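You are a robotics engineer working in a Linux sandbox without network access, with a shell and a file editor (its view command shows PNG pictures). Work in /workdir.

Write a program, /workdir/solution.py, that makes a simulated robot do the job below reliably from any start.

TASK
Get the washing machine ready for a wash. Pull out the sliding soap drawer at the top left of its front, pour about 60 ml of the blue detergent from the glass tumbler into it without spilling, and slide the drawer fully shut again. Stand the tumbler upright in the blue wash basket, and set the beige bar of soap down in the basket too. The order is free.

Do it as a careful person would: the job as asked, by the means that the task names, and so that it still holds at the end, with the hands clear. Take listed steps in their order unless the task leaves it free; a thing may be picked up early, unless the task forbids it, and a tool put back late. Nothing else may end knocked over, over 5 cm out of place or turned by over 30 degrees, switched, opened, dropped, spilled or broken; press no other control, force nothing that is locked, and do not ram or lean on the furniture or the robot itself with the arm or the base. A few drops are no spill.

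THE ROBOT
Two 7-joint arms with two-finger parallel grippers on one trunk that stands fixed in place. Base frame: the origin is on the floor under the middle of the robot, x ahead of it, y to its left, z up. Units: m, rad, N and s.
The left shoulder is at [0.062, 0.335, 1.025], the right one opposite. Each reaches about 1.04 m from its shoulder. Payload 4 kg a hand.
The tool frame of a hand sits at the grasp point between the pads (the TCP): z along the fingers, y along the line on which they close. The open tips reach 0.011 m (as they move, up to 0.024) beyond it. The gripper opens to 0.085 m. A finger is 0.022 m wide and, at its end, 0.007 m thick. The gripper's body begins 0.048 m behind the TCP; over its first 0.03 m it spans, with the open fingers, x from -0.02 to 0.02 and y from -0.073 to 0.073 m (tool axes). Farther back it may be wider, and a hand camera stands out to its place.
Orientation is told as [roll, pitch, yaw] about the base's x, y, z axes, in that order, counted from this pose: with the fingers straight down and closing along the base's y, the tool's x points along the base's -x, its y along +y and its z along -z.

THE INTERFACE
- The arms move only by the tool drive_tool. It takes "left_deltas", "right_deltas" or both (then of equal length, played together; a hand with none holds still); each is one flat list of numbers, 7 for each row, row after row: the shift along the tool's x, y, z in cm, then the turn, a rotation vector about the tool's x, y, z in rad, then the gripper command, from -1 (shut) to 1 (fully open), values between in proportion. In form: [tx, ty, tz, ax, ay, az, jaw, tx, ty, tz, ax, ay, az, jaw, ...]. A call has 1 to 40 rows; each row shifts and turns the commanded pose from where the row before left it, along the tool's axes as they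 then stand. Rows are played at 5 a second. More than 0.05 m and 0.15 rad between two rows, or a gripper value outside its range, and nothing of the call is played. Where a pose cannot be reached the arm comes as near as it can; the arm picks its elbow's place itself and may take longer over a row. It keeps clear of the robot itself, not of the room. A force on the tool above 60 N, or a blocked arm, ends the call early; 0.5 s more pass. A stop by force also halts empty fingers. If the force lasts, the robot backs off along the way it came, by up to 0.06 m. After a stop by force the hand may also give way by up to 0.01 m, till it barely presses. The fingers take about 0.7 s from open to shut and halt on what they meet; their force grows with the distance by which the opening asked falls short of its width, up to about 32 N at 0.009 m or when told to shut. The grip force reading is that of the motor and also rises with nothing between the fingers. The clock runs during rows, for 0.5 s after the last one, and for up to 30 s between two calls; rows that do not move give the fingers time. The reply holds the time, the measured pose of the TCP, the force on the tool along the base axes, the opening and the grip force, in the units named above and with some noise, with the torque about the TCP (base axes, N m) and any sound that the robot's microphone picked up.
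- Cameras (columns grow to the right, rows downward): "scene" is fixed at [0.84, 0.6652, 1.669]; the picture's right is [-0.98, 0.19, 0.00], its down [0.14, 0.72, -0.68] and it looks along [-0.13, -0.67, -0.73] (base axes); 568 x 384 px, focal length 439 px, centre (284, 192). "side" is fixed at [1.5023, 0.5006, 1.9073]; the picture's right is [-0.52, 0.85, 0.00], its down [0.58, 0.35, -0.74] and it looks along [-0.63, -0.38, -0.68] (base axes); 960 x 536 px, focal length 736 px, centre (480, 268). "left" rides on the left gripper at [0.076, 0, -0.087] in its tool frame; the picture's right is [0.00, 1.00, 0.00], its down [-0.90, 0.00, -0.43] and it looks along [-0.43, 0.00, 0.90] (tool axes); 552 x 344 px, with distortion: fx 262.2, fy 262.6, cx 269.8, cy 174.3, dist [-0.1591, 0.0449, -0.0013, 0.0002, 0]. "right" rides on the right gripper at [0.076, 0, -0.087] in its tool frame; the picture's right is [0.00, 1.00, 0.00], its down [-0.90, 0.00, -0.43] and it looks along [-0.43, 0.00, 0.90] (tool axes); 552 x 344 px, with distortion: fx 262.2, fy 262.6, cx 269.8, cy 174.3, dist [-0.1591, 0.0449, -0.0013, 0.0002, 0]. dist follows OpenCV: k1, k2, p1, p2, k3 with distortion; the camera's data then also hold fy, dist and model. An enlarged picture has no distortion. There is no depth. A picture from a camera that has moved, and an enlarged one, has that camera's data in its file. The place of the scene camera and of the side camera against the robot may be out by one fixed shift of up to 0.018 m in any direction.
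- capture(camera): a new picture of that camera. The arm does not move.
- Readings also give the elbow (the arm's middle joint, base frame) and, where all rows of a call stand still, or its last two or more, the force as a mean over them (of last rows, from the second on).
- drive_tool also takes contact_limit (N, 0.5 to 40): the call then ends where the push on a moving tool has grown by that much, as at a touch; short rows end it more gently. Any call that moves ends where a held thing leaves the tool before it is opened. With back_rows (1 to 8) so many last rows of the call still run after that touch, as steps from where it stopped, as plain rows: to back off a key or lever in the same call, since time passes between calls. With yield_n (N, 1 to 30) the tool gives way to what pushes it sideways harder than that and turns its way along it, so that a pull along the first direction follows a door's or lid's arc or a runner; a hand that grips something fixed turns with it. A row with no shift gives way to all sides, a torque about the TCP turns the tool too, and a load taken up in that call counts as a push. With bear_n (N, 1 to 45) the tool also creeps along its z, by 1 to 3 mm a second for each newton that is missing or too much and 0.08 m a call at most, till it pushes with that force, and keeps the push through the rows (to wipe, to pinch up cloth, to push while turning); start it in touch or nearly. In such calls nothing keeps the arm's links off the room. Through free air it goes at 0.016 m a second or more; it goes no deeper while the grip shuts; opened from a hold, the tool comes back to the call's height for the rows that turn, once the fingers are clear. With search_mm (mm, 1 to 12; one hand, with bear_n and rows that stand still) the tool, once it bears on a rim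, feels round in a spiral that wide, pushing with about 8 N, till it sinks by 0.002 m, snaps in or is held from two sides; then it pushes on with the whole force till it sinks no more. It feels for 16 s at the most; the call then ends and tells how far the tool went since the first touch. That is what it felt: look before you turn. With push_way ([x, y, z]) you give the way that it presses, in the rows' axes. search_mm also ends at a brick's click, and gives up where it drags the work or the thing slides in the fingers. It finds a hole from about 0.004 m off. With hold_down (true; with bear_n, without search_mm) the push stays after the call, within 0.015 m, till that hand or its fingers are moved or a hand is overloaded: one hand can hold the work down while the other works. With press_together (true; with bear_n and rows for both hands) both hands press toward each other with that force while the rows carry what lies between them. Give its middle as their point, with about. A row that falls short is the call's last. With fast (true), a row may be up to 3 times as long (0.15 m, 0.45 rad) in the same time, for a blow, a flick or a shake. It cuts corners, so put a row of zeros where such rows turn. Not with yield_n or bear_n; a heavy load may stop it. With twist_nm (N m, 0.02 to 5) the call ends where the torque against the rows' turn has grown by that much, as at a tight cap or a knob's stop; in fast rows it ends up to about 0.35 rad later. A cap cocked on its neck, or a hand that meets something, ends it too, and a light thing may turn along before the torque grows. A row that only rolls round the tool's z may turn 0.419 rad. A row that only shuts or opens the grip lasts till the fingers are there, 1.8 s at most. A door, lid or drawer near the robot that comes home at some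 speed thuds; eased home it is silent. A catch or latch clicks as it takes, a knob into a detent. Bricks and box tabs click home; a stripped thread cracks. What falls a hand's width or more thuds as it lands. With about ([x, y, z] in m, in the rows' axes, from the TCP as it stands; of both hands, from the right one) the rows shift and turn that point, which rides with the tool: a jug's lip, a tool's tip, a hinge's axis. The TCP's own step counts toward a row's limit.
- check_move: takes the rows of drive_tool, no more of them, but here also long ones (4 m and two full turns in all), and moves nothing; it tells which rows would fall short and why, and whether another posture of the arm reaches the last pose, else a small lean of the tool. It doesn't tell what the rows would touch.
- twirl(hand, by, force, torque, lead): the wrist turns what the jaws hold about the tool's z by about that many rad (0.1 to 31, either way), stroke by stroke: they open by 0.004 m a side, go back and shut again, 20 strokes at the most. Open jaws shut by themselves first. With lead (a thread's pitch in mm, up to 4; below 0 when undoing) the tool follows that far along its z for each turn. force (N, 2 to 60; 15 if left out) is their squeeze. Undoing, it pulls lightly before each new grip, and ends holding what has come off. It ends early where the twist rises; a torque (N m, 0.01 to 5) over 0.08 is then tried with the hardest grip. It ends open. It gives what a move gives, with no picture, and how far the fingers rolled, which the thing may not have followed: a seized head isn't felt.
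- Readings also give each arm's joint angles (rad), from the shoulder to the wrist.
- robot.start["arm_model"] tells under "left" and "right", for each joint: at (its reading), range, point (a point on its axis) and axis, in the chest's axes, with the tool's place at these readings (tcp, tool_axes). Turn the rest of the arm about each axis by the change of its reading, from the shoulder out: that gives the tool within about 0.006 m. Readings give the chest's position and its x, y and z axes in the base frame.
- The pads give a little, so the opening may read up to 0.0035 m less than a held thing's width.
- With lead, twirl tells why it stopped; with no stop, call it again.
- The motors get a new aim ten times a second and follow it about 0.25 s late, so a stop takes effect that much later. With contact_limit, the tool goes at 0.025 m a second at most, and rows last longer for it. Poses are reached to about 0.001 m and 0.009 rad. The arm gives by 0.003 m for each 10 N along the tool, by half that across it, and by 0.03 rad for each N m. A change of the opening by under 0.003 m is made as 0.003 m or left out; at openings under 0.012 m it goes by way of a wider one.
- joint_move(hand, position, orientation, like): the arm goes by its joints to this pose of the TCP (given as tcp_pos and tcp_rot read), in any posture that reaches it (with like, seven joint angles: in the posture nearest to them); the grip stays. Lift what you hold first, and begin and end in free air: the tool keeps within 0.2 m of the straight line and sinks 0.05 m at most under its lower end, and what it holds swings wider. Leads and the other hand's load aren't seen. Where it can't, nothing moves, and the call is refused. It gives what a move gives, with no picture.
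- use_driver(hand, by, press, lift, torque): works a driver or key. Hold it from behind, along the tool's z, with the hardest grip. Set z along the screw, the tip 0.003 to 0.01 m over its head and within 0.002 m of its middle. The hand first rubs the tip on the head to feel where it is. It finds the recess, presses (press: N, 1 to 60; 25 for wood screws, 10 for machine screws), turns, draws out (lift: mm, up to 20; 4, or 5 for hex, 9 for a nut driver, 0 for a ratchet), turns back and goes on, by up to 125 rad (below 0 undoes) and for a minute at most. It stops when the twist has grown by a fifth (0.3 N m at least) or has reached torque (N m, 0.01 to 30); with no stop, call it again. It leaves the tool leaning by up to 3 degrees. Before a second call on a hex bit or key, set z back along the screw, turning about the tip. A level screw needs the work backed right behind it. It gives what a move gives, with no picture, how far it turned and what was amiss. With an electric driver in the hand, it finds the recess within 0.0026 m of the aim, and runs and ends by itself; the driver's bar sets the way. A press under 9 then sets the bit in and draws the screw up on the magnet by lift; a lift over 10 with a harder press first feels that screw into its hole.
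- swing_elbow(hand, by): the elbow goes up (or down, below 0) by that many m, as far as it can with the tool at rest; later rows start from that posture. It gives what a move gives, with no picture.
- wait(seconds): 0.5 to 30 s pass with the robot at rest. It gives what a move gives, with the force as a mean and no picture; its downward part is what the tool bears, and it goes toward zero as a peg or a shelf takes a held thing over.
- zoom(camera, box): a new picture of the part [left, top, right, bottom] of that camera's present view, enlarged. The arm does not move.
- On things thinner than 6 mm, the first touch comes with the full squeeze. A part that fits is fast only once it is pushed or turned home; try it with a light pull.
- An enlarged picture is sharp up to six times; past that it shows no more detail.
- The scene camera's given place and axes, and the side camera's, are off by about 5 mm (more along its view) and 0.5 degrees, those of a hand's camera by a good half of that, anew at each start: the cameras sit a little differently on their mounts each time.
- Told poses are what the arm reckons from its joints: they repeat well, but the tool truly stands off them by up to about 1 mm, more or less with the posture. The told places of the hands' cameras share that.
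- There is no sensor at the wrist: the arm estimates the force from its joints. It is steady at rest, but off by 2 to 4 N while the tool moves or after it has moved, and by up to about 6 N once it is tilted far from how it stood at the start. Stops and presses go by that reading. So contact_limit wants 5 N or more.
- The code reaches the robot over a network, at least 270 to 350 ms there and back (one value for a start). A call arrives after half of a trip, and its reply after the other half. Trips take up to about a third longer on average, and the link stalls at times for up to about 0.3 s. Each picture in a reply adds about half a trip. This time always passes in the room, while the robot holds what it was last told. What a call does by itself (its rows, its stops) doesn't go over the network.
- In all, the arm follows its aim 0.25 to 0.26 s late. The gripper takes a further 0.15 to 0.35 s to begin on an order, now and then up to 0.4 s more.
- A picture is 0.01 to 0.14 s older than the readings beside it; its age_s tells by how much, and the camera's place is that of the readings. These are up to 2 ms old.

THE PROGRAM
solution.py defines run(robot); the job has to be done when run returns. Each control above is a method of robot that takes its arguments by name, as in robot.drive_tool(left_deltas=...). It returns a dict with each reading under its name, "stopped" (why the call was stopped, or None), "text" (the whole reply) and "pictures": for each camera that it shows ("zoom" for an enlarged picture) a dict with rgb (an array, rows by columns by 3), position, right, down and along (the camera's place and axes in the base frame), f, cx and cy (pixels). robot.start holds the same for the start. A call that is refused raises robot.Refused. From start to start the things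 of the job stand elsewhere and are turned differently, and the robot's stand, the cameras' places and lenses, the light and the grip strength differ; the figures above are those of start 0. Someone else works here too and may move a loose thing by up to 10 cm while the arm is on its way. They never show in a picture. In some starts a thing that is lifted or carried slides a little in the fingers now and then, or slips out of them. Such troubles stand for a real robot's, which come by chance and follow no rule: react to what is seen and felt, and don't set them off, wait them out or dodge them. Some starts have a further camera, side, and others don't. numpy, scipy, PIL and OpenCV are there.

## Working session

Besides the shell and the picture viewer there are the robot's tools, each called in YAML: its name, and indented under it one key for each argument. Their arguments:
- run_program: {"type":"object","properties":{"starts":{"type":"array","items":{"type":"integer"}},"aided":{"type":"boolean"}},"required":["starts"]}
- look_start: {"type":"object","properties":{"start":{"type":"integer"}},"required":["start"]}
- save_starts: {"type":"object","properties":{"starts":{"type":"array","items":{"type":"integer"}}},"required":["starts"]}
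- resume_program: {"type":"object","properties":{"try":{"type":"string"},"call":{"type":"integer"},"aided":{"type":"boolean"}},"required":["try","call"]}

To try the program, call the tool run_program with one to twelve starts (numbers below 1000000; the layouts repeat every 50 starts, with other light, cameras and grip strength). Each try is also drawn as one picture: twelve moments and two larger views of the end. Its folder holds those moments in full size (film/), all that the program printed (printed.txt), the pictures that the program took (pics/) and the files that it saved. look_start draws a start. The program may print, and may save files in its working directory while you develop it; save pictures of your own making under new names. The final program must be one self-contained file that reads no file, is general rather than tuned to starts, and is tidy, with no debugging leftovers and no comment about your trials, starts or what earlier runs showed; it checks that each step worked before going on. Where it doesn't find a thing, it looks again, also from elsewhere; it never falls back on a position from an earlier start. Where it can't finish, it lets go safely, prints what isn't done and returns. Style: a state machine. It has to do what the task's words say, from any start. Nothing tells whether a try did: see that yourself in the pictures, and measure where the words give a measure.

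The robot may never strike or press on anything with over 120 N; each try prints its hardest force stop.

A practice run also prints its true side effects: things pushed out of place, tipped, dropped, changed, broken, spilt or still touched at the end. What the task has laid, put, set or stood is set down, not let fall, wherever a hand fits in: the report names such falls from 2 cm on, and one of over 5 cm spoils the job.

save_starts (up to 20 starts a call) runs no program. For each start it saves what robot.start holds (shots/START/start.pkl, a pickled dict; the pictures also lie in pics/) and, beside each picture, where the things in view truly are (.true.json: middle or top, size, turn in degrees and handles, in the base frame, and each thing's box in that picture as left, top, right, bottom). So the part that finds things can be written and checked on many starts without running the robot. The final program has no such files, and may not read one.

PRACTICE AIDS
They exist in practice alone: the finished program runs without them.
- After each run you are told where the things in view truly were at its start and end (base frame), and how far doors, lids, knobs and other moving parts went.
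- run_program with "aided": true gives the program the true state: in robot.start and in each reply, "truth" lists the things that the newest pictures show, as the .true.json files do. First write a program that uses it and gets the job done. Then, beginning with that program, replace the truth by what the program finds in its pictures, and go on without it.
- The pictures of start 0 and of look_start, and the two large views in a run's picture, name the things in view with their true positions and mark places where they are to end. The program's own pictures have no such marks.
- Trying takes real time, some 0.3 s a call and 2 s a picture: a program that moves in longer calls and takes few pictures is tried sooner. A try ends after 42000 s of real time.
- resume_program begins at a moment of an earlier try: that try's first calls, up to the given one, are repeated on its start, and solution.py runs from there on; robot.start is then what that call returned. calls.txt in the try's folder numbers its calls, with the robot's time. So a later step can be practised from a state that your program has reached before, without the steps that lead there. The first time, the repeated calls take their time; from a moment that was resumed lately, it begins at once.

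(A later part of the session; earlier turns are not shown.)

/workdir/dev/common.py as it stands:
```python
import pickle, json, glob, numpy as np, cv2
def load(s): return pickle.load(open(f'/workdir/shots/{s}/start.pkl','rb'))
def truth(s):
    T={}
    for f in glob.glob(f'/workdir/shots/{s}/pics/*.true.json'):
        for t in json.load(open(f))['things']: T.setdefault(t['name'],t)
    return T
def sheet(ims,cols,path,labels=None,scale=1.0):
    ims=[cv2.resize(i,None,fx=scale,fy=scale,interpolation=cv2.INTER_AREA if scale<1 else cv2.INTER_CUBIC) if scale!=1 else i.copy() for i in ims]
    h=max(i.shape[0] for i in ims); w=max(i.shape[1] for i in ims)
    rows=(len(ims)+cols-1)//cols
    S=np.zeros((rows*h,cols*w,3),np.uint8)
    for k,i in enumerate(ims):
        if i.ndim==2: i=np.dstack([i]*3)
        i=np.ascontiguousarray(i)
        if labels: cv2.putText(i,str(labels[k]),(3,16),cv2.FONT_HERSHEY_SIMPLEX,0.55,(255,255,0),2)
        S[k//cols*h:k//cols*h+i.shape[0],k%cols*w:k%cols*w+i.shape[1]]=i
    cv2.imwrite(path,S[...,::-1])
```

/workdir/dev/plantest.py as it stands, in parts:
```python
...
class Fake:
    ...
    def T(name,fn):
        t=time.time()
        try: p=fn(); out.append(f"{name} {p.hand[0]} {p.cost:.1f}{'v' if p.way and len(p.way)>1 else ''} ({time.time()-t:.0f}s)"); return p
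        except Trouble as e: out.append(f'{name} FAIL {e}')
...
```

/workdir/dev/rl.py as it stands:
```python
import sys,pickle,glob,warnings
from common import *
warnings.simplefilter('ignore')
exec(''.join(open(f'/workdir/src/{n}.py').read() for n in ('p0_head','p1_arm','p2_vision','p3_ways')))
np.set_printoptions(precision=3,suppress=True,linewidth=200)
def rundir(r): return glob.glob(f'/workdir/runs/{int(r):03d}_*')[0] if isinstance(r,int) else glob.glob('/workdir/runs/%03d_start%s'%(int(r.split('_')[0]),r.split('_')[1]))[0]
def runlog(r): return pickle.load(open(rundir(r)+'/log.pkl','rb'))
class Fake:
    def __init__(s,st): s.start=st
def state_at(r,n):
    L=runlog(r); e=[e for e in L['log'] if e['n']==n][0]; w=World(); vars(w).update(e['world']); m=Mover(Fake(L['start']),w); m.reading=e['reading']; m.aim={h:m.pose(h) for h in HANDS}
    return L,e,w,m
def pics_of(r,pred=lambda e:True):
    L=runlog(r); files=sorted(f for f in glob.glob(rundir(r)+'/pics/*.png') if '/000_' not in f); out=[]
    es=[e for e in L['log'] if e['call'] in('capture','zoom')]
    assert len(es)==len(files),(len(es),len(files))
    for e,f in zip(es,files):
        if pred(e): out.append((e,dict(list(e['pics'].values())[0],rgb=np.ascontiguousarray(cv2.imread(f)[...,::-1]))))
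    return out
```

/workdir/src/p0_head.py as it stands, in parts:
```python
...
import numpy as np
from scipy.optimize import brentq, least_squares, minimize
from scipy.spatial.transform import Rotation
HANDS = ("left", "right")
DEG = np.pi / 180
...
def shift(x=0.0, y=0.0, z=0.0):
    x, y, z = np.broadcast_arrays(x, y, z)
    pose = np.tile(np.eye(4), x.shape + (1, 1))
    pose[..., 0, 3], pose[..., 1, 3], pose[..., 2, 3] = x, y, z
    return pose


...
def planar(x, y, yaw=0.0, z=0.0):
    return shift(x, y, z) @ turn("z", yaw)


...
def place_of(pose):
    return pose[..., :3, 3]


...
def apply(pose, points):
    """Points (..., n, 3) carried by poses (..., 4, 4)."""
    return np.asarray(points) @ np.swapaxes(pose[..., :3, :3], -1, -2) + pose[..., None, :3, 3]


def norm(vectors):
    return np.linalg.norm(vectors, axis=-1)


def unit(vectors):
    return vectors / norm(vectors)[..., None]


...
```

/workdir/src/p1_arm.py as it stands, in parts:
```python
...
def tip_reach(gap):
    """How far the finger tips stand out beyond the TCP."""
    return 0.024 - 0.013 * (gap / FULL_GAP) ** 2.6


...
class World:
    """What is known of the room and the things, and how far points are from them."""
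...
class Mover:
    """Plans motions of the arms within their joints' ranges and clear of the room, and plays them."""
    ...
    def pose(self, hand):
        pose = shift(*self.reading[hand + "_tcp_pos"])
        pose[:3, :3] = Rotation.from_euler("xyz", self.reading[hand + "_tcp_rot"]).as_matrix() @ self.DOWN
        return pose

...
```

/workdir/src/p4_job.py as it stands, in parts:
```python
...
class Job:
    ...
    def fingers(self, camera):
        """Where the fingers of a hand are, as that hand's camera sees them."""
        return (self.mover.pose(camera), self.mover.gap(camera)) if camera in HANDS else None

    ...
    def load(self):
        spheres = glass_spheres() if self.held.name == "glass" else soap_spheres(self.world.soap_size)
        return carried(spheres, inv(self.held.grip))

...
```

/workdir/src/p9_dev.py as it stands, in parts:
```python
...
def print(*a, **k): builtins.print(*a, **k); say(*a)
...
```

```bash
cd /workdir/dev; cat > v0.py <<'EOF'
from rl import *
ims=[];lab=[]
for r in ['12_1']:
    for e,p in pics_of(r):
        print(e['n'],e['call'],e['state'],e['stack'][1:4],e['hand'],p['rgb'].shape, e['held'] and e['held']['name'])
        ims.append(cv2.resize(p['rgb'],(552,344))); lab.append(e['n'])
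sheet(ims,6,'a.png',lab,0.55)
ims=[];lab=[]
for s in [0,1,7,12,20,31,36,44]:
    S=load(s); ims.append(S['pictures']['scene']['rgb']); lab.append(s)
sheet(ims,3,'b.png',lab,1)
EOF
python v0.py
```

```text
7 capture survey ['search', 'survey', 'w'] right (344, 552, 3) None
8 capture find_things ['find_things', 'w', 'run'] right (344, 552, 3) None
9 capture find_things ['find_things', 'w', 'run'] right (344, 552, 3) None
10 capture find_things ['find_things', 'w', 'run'] right (344, 552, 3) None
16 capture take_soap ['<genexpr>', 'look_again', 'take'] left (344, 552, 3) None
18 capture take_soap ['<genexpr>', 'look_again', 'take'] left (344, 552, 3) None
20 capture take_soap ['<genexpr>', 'look_again', 'take'] left (344, 552, 3) None
25 capture find_things ['find_things', 'w', 'run'] left (344, 552, 3) None
26 capture find_things ['find_things', 'w', 'run'] left (344, 552, 3) None
27 capture find_things ['find_things', 'w', 'run'] left (344, 552, 3) None
29 capture take_soap ['<genexpr>', 'look_again', 'take'] left (344, 552, 3) None
31 capture take_soap ['<genexpr>', 'look_again', 'take'] left (344, 552, 3) None
33 capture take_soap ['<genexpr>', 'look_again', 'take'] left (344, 552, 3) None
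38 capture find_things ['find_things', 'w', 'run'] left (344, 552, 3) None
39 capture find_things ['find_things', 'w', 'run'] left (344, 552, 3) None
40 capture find_things ['find_things', 'w', 'run'] left (344, 552, 3) None
42 capture take_soap ['<genexpr>', 'look_again', 'take'] left (344, 552, 3) None
44 capture take_soap ['<genexpr>', 'look_again', 'take'] left (344, 552, 3) None
46 capture take_soap ['<genexpr>', 'look_again', 'take'] left (344, 552, 3) None
51 capture find_things ['find_things', 'w', 'run'] left (344, 552, 3) None
52 capture find_things ['find_things', 'w', 'run'] left (344, 552, 3) None
53 capture find_things ['find_things', 'w', 'run'] left (344, 552, 3) None
55 capture take_soap ['<genexpr>', 'look_again', 'take'] left (344, 552, 3) None
57 capture take_soap ['<genexpr>', 'look_again', 'take'] left (344, 552, 3) None
59 capture take_soap ['<genexpr>', 'look_again', 'take'] left (344, 552, 3) None
64 capture find_things ['find_things', 'w', 'run'] left (344, 552, 3) None
65 capture find_things ['find_things', 'w', 'run'] left (344, 552, 3) None
66 capture find_things ['find_things', 'w', 'run'] left (344, 552, 3) None
68 capture take_soap ['<genexpr>', 'look_again', 'take'] left (344, 552, 3) None
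70 capture take_soap ['<genexpr>', 'look_again', 'take'] left (344, 552, 3) None
72 capture take_soap ['<genexpr>', 'look_again', 'take'] left (344, 552, 3) None
77 capture find_things ['find_things', 'w', 'run'] left (344, 552, 3) None
78 capture find_things ['find_things', 'w', 'run'] left (344, 552, 3) None
101 capture take_glass_to_pour ['<genexpr>', 'look_again', 'take'] right (344, 552, 3) None
102 capture take_glass_to_pour ['<genexpr>', 'look_again', 'read_level'] right (344, 552, 3) None
103 zoom take_glass_to_pour ['read_level', 'take', 'take_glass_to_pour'] right (347, 552, 3) None
105 capture take_glass_to_pour ['<genexpr>', 'look_again', 'take'] right (344, 552, 3) None
107 capture take_glass_to_pour ['<genexpr>', 'look_again', 'take'] right (344, 552, 3) None
112 capture take_glass_to_pour ['check_grip', 'take', 'take_glass_to_pour'] right (344, 552, 3) glass
114 capture pour ['check_grip', 'pour', 'w'] right (344, 552, 3) glass
116 capture pour ['check_grip', 'pour', 'w'] right (344, 552, 3) glass
118 capture pour ['check_grip', 'pour', 'w'] right (344, 552, 3) glass
120 capture pour ['check_grip', 'pour', 'w'] right (344, 552, 3) glass
122 capture pour ['check_grip', 'pour', 'w'] right (344, 552, 3) glass
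127 capture gauge ['check_grip', 'put_aside', 'gauge'] right (344, 552, 3) glass
129 capture gauge ['check_grip', 'put_aside', 'gauge'] right (344, 552, 3) glass
134 capture gauge ['<genexpr>', 'look_again', 'read_level'] right (344, 552, 3) None
135 zoom gauge ['read_level', 'gauge', 'w'] right (347, 552, 3) None
143 capture find_things ['find_things', 'w', 'run'] right (344, 552, 3) None
144 capture find_things ['find_things', 'w', 'run'] right (344, 552, 3) None
152 capture find_things ['find_things', 'w', 'run'] right (344, 552, 3) None
153 capture find_things ['find_things', 'w', 'run'] right (344, 552, 3) None
161 capture find_things ['find_things', 'w', 'run'] right (344, 552, 3) None
162 capture find_things ['find_things', 'w', 'run'] right (344, 552, 3) None
170 capture find_things ['find_things', 'w', 'run'] right (344, 552, 3) None
171 capture find_things ['find_things', 'w', 'run'] right (344, 552, 3) None
179 capture find_things ['find_things', 'w', 'run'] right (344, 552, 3) None
180 capture find_things ['find_things', 'w', 'run'] right (344, 552, 3) None
187 capture take_glass ['<genexpr>', 'look_again', 'take'] left (344, 552, 3) None
189 capture take_glass ['<genexpr>', 'look_again', 'take'] left (344, 552, 3) None
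191 capture take_glass ['<genexpr>', 'look_again', 'take'] left (344, 552, 3) None
196 capture take_glass ['check_grip', 'take', 'take_glass'] left (344, 552, 3) glass
198 capture stow ['<genexpr>', 'look_again', 'stow'] left (344, 552, 3) glass
199 capture stow ['check_grip', 'stow', 'w'] left (344, 552, 3) glass
204 capture stow ['<genexpr>', 'look_again', 'stow'] left (344, 552, 3) None
```

View /workdir/dev/a.png

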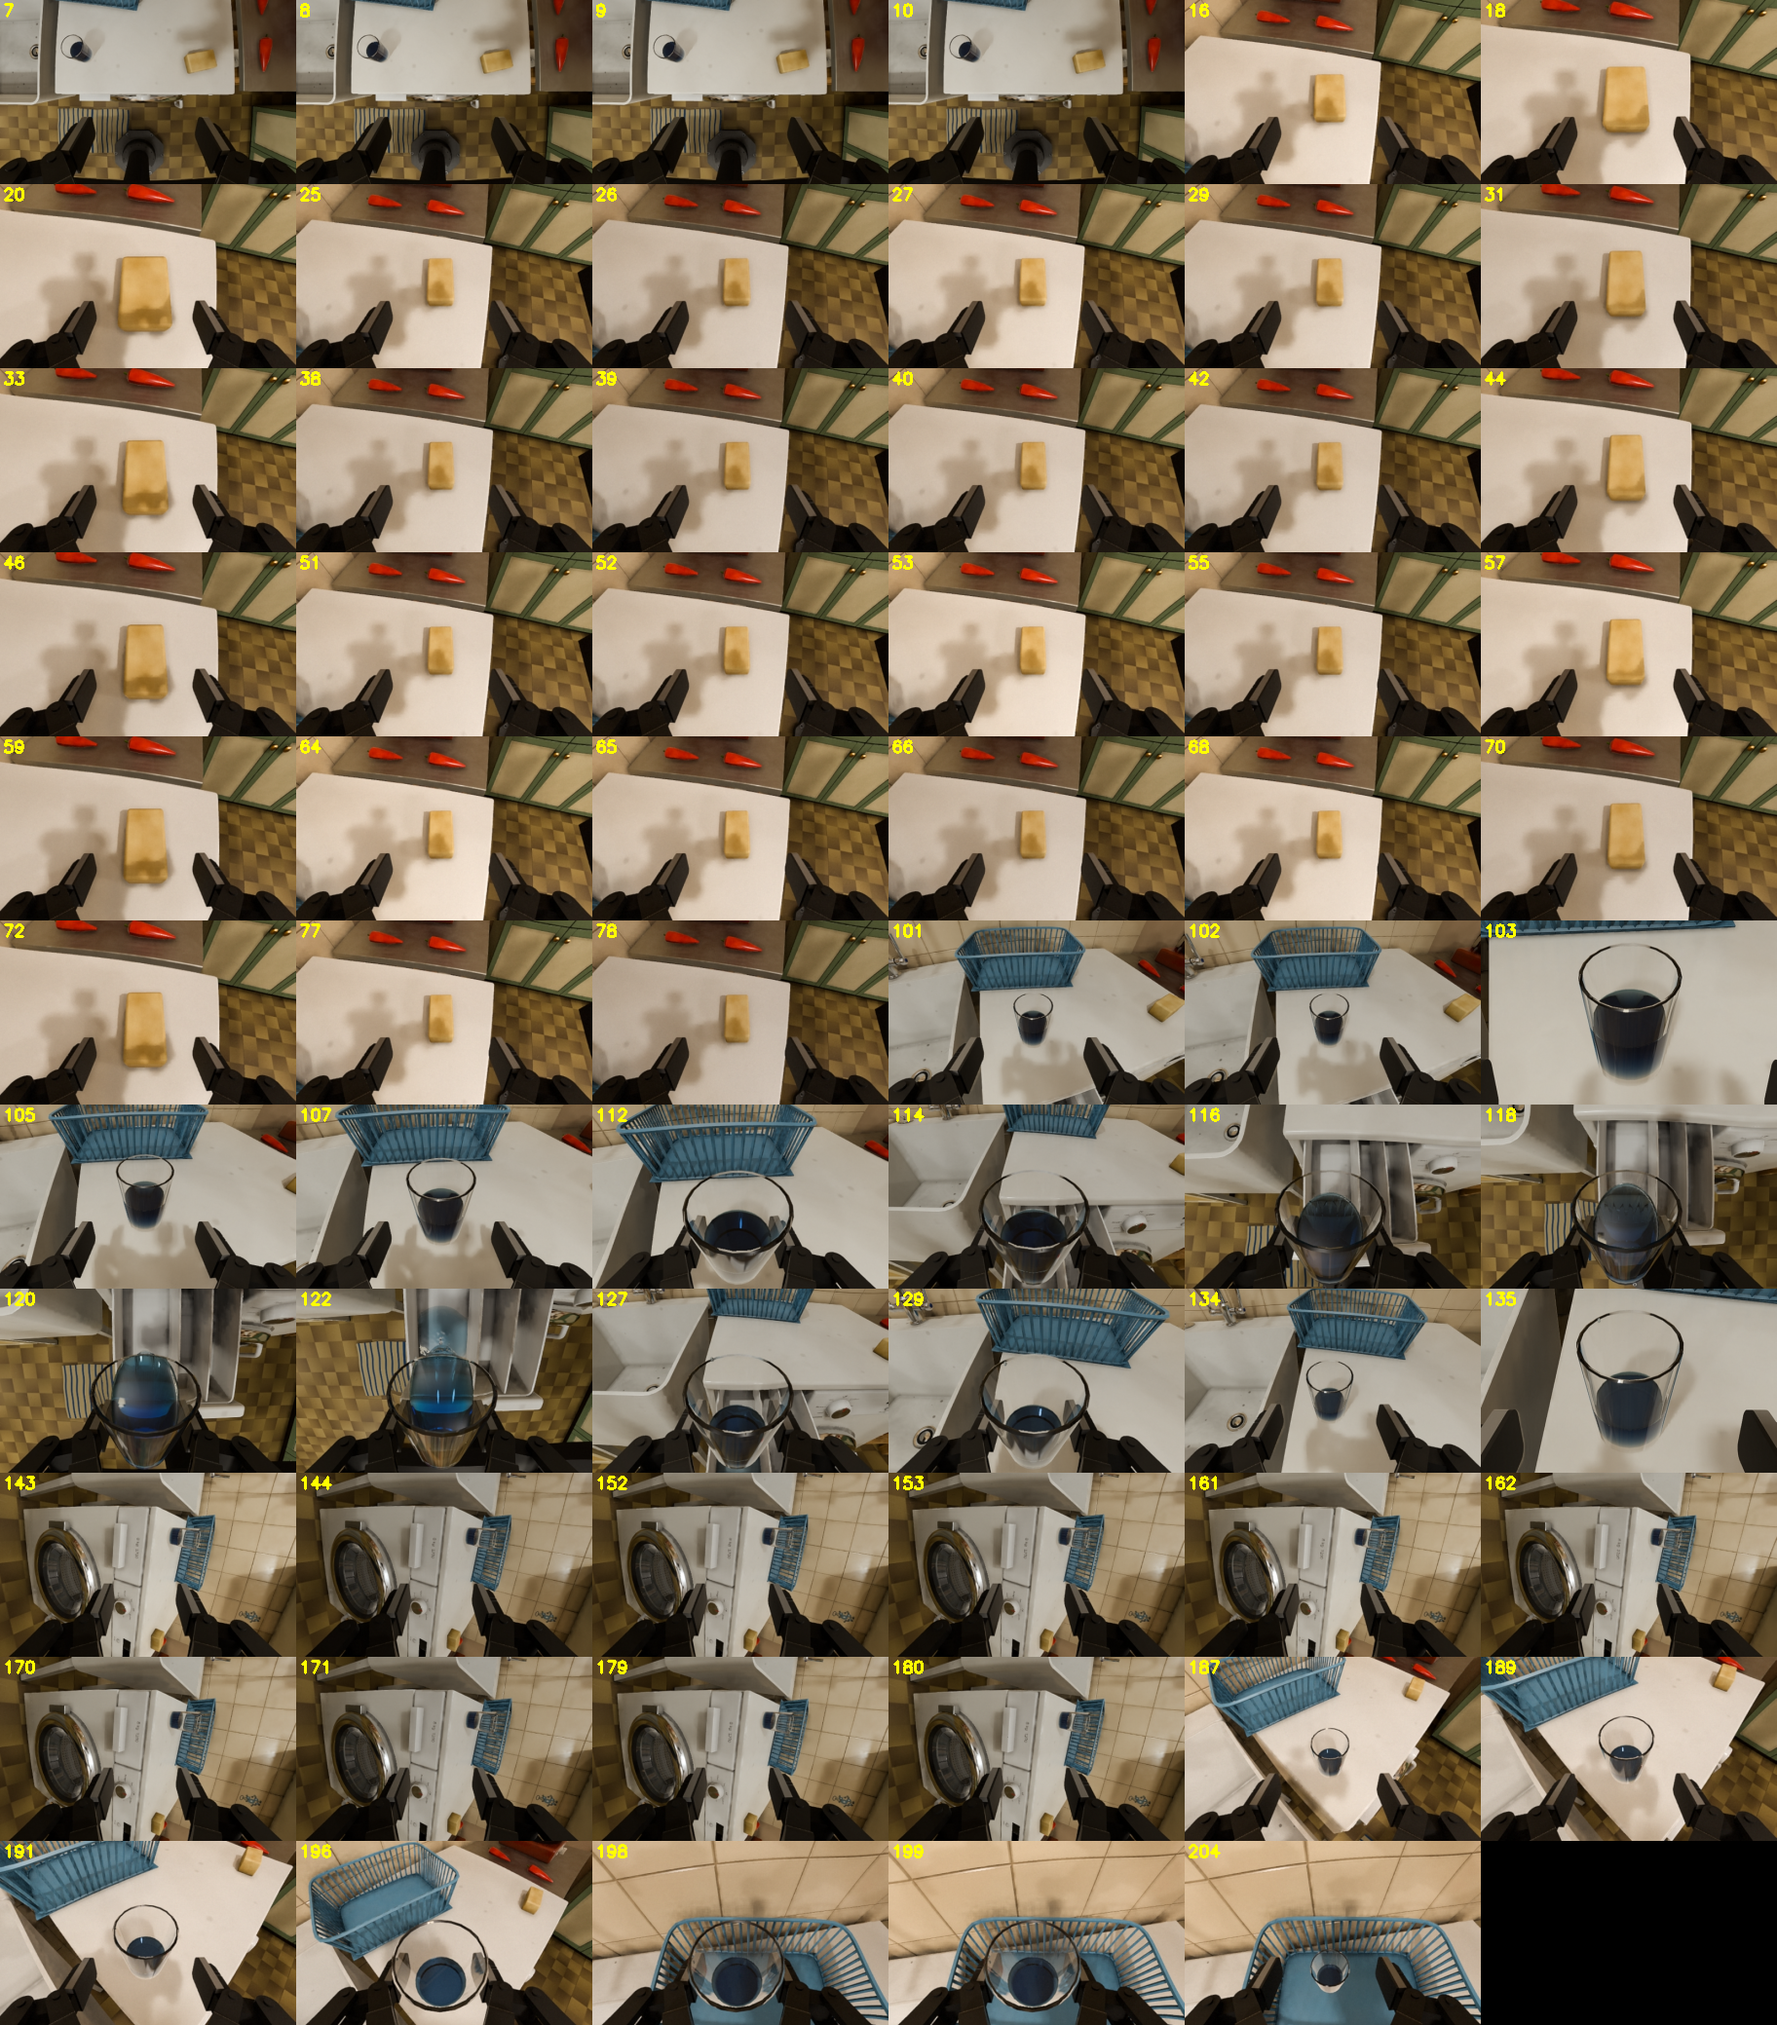

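View /workdir/dev/b.png

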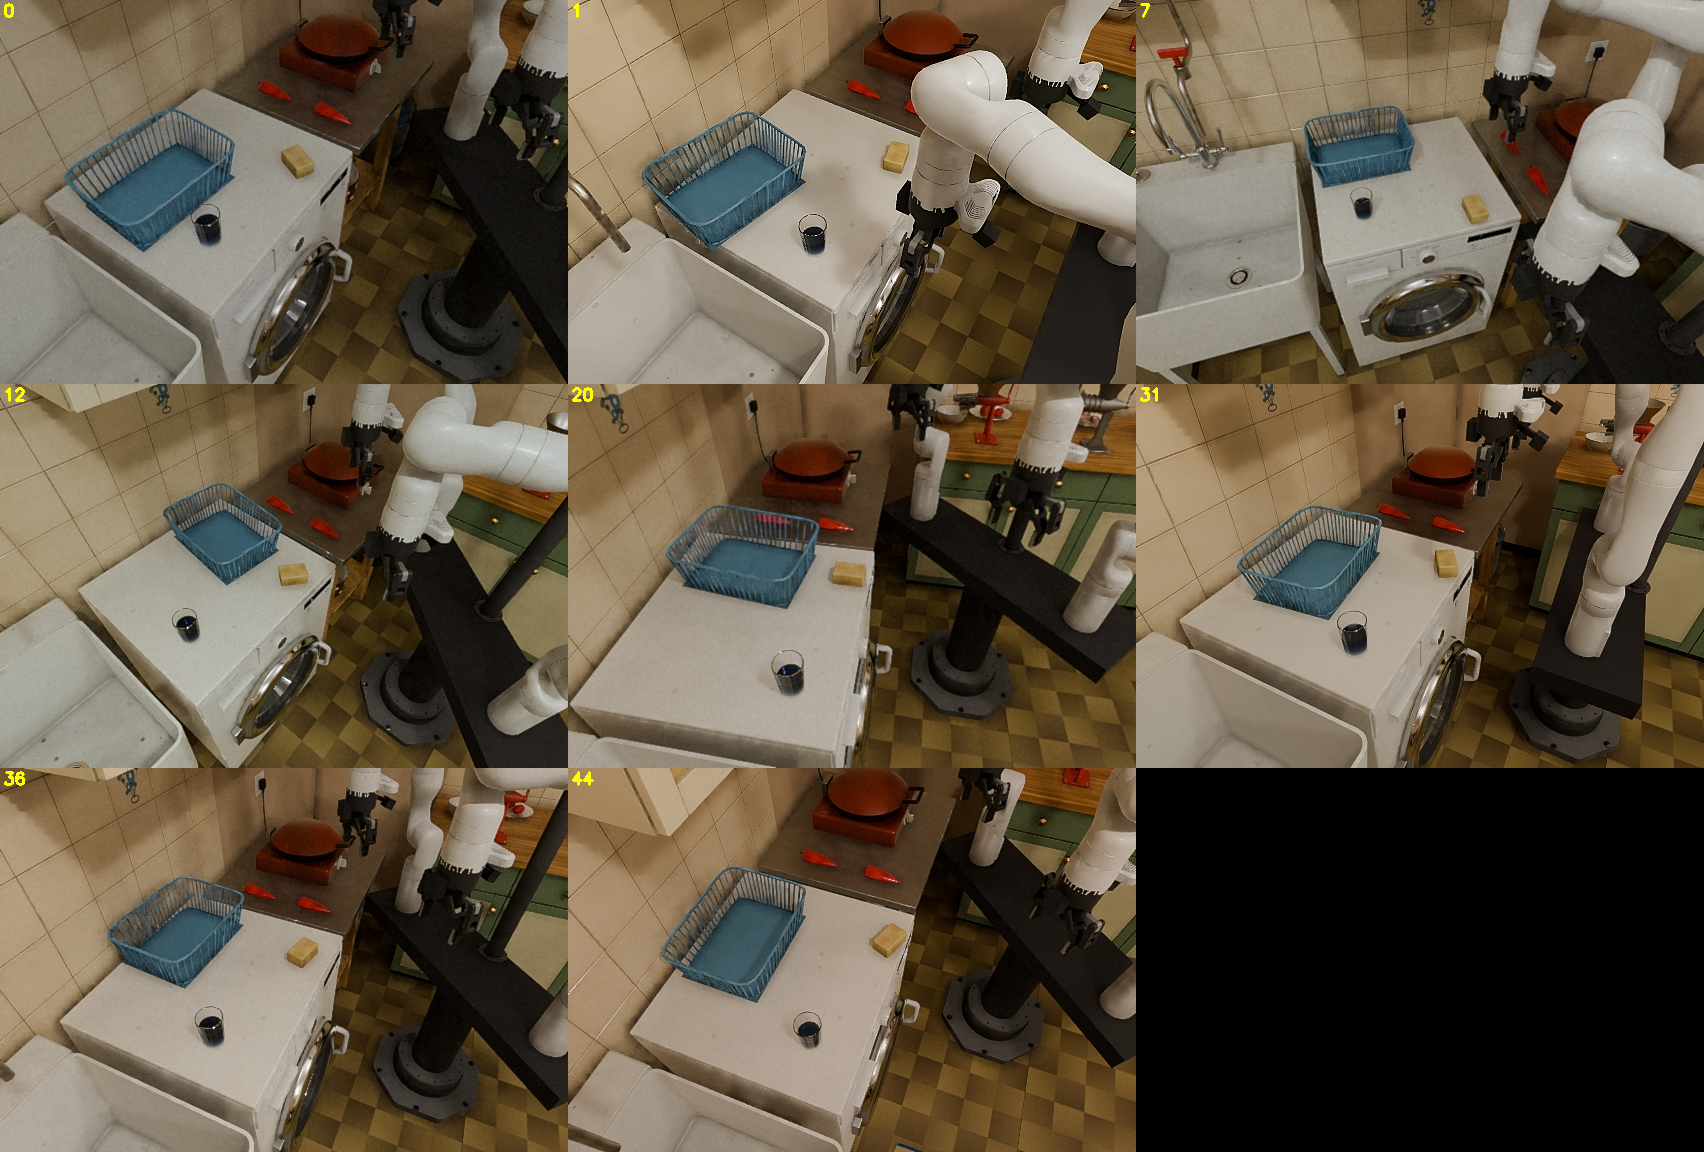

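```bash
cd /workdir/dev; cat > cache.py <<'EOF'
from rl import *
import sys,os
from plantest import true_world
def true_of(T):
    w=World()
    d=T['washing machine soap drawer']; a=unit(np.array(d['axis'])); h=np.array(d['handles'][0])-a*d['now']
    w.machine=planar(h[0],h[1],np.arctan2(-a[1],-a[0]))@shift(-.002)
    f=lambda n:planar(*T[n]['centre'][:2],T[n]['yaw']*DEG,T[n]['foot_top_z'][0])
    return dict(machine=w.machine,basket=f('wash basket'),soap=f('laundry soap'),glass=f('detergent tumbler'))
def tool_of(rd,h):
    p=shift(*rd[h+'_tcp_pos']); p[:3,:3]=Rotation.from_euler('xyz',rd[h+'_tcp_rot']).as_matrix()@Mover.DOWN; return p
def items(r):
    L=runlog(r); T={t['name']:t for t in L['start'].get('truth') or []}; P={e['n']:p for e,p in pics_of(r)}; out=[]; last=None
    for e in L['log']:
        seen=set()
        for t in e['truth'] or []: T[t['name']]=t; seen.add(t['name'])
        if e['n'] in P:
            h=e['kw']['camera']
            if h not in HANDS: continue
            tool=tool_of(e['reading'],h)
            key=(e['call'],tuple(tool[:3].round(2).ravel()))
            if key in [o['key'] for o in out[-6:]]: continue
            out.append(dict(key=key,run=r,n=e['n'],call=e['call'],state=e['state'],stack=e['stack'],hand=h,tool=tool,gap=e['reading'][h+'_finger_gap'],held=e['held'],world=e['world'],data=P[e['n']],true=true_of(T) if T else None,T=dict(T),seen=seen))
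    return out
if __name__=='__main__':
    D=pickle.load(open('data.pkl','rb')) if os.path.exists('data.pkl') else []
    for r in sys.argv[1:]:
        it=items(r); print(r,len(it)); D=[d for d in D if d['run']!=r]+it
    pickle.dump(D,open('data.pkl','wb'))
EOF
python cache.py 11_2 12_1 12_7 12_31 12_48; ls ../runs/013_start1 ../runs/014_start1; python - <<'EOF'
import pickle
D=pickle.load(open('/workdir/dev/data.pkl','rb'))
print(D[5]['T']['detergent tumbler']); print(D[5]['T']['laundry soap']); print(D[5]['T']['wash basket'])
z=[d for d in D if d['call']=='zoom'][0]['data']; print({k:v for k,v in z.items() if k!='rgb'})
print({k:v for k,v in D[0]['data'].items() if k!='rgb'})
EOF
```

```text
11_2 26
12_1 34
12_7 25
12_31 26
12_48 33
../runs/013_start1:
calls.txt
detail.txt
film
film.png
log.pkl
pics
printed.txt
solution.py

../runs/014_start1:
calls.txt
detail.txt
film
film.png
log.pkl
pics
printed.txt
solution.py
{'name': 'detergent tumbler', 'centre': [0.834, 0.091, 0.895], 'size': [0.064, 0.061, 0.09], 'yaw': 151.0, 'tilt': 0, 'foot_top_z': [0.85, 0.94]}
{'name': 'laundry soap', 'centre': [0.805, -0.225, 0.874], 'size': [0.085, 0.055, 0.04], 'yaw': -145.0, 'tilt': 0, 'foot_top_z': [0.854, 0.894]}
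{'name': 'wash basket', 'centre': [0.83, -0.245, 0.905], 'size': [0.34, 0.26, 0.11], 'yaw': 23.0, 'tilt': 0, 'foot_top_z': [0.85, 0.96]}
{'position': array([0.6854, 0.1768, 1.0961]), 'right': array([-4.982e-01, -8.670e-01,  7.000e-04]), 'down': array([-0.6201,  0.3558, -0.6992]), 'along': array([ 0.606 , -0.3488, -0.7149]), 'f': 678.4, 'cx': 276.8, 'cy': 141.6, 'age_s': 0.027}
{'position': array([0.6573, 0.0515, 1.2936]), 'right': array([-7.077e-01, -7.065e-01,  4.000e-04]), 'down': array([-0.7065,  0.7077,  0.0057]), 'along': array([-0.0044,  0.0036, -1.    ]), 'f': 262.2, 'cx': 269.8, 'cy': 174.3, 'fy': 262.6, 'dist': array([-0.1591,  0.0449, -0.0013,  0.0002,  0.    ]), 'model': 'radial', 'age_s': 0.016}
```

```bash
cd /workdir/dev; python cache.py 13_1 13_7 13_31 13_48 14_1 14_7 14_48 2>&1 | tail -8; cat > /workdir/src/p2_vision.py <<'EOF'

# --------------------------------------------------------------------------- seeing

class Picture:
    """A picture and its camera.  Its fields are logarithms, counted from the whitest surface in it."""

    def __init__(self, data):
        axes = np.column_stack([data["right"], data["down"], data["along"]])
        self.pose = shift(*data["position"])
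        self.pose[:3, :3] = Rotation.from_matrix(axes).as_matrix()
        self.focal = np.array([data["f"], data.get("fy", data["f"])])
        self.centre = np.array([data["cx"], data["cy"]]) - 0.5
        self.dist = np.zeros(5) if data.get("dist") is None else np.array(data["dist"])
        red, green, blue = np.log(np.moveaxis(data["rgb"], 2, 0).astype(np.float32) + 8)
        light, warm = (red + 2 * green + blue) / 4, cv2.GaussianBlur(red - blue, (0, 0), 0.7)
        bright = (light >= np.percentile(light, 95) - 0.35) & (warm >= min(-0.15, warm.max()))
        balance = np.clip(np.percentile(warm[bright], 15), -0.15, 0.35) if bright.any() else 0.0
        self.light, self.warm = light - np.percentile(light, 95), warm - np.float32(balance)
        self.blue = ramp(-self.warm, 0.12, 0.4) * ramp(self.light, -2.4, -1.9)
        self.white = ramp(self.light, -1.0, -0.45) * ramp(np.abs(self.warm), 0.26, 0.1)
        self.beige = (ramp(self.warm, 0.15, 0.55) * ramp(self.light, -1.3, -0.7)
                      * ramp(cv2.GaussianBlur(green - (red + blue) / 2, (0, 0), 0.7), -0.15, -0.03))
        self.hidden = np.zeros(light.shape, np.uint8)

    def project(self, points):
        """Columns and rows; not a number for points behind the camera."""
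        local = (points - place_of(self.pose)) @ self.pose[:3, :3]
        xy = local[..., :2] / np.where(local[..., 2:] > 0.01, local[..., 2:], np.nan)
        k1, k2, p1, p2, k3 = self.dist
        r2 = (xy ** 2).sum(-1, keepdims=True)
        xy = xy * (1 + r2 * (k1 + r2 * (k2 + r2 * k3)) + 2 * (xy @ (p2, p1))[..., None]) + r2 * (p2, p1)
        return xy * self.focal + self.centre

    def hide(self, points):
        """Take the hull of the points for unknown."""
        pixels = self.project(points)
        pixels = np.clip(pixels[np.isfinite(pixels[:, 0])], -5000, 5000).astype(np.int32)
        if len(pixels) > 2:
            cv2.fillConvexPoly(self.hidden, cv2.convexHull(pixels), 1)
        return self

    def hide_fingers(self, tool, gap):
        tip, inner = tip_reach(gap), gap / 2 - 0.001
        for side in (-1, 1):
            self.hide(apply(tool, list(itertools.product(
                (-0.012, 0.012), side * (inner + np.array([0, 0.012])), (tip + 0.001, tip - 0.04)))))
            self.hide(apply(tool, list(itertools.product(
                (-0.016, 0.016), side * (inner + np.array([0.002, 0.03])), (tip - 0.034, tip - 0.052)))))
            self.hide(apply(tool, list(itertools.product(
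                (-0.021, 0.021), side * np.array([0.6 * inner, inner + 0.036]), (tip - 0.052, -0.08)))))
        return self

    def layer(self, field, blur=0.0):
        """A field ready for reading: blurred, and not a number where the view is hidden."""
        field = cv2.GaussianBlur(field, (0, 0), blur) if blur else field
        return np.where(self.hidden, np.nan, field)

    def read(self, layer, points):
        pixels = np.nan_to_num(self.project(points), nan=-9.0)
        return map_coordinates(layer, [pixels[..., 1], pixels[..., 0]], order=1, cval=np.nan)

    def beside(self, layer, points, tangents, reach):
        """The layer `reach` metres to the left and to the right of a curve, as the camera sees it."""
        left = reach * unit(np.cross(tangents, points - place_of(self.pose)))
        return self.read(layer, points + left), self.read(layer, points - left)

    def pixel_size(self, point):
        return norm(point - place_of(self.pose)) / self.focal[0]

    def box_round(self, points, margin):
        pixels = self.project(points)
        low, high = np.nanmin(pixels, 0), np.nanmax(pixels, 0)
        box = [*(low - margin * (high - low) / 2), *(high + margin * (high - low) / 2)]
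        return [int(v) for v in np.clip(box, 0, 2 * self.hidden.shape[::-1])]


def ramp(values, zero, one):
    return np.clip((values - zero) / (one - zero), 0, 1)
EOF
sed -i 's/^from scipy.optimize import brentq, least_squares, minimize/from scipy.ndimage import map_coordinates\nfrom scipy.optimize import brentq/' /workdir/src/p0_head.py
cat >> /workdir/src/p2_vision.py <<'EOF'


def in_plain_view(x, y):
    """Whether directions (image coordinates over the focal length) lie in the picture, beside the fingers."""
    return (np.abs(x) < 0.95) & (y > -0.6) & (y < np.where(np.abs(x) < 0.28, 0.55, 0.15))
EOF
cat > vl.py <<'EOF'
from rl import *
import time
D=pickle.load(open('/workdir/dev/data.pkl','rb'))
def pic(d): return Picture(d['data']).hide_fingers(d['tool'],d['gap'])
def get(r,n): return [d for d in D if d['run']==r and d['n']==n][0]
def draw(im,p,pts,c=(0,255,0),k=1):
    for u in p.project(np.reshape(pts,(-1,3))):
        if np.isfinite(u[0]) and abs(u).max()<5000: cv2.circle(im,(int(round(u[0]*k+(k-1)/2)),int(round(u[1]*k+(k-1)/2))),1,c,-1)
    return im
def fields(p): return (255*np.dstack([p.beige,p.white*.8,p.blue])).astype(np.uint8)
EOF
cat > v0.py <<'EOF'
from vl import *
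ims=[]
for r,ns in [('12_1',[7,20,112,198,204]),('12_7',[0,1,2])]:
    for n in ns:
        d=get(r,n) if n>5 else [d for d in D if d['run']==r][[0,5,7][n]]
        p=pic(d); im=d['data']['rgb'].copy(); c=cv2.findContours(p.hidden,cv2.RETR_LIST,cv2.CHAIN_APPROX_NONE)[0]; cv2.drawContours(im,c,-1,(0,255,0),1); ims+=[im,fields(p)]
sheet(ims,4,'a.png',None,0.75)
EOF
python v0.py
```

```text
13_1 6
13_7 7
13_31 6
13_48 2
14_1 1
14_7 1
14_48 1
```

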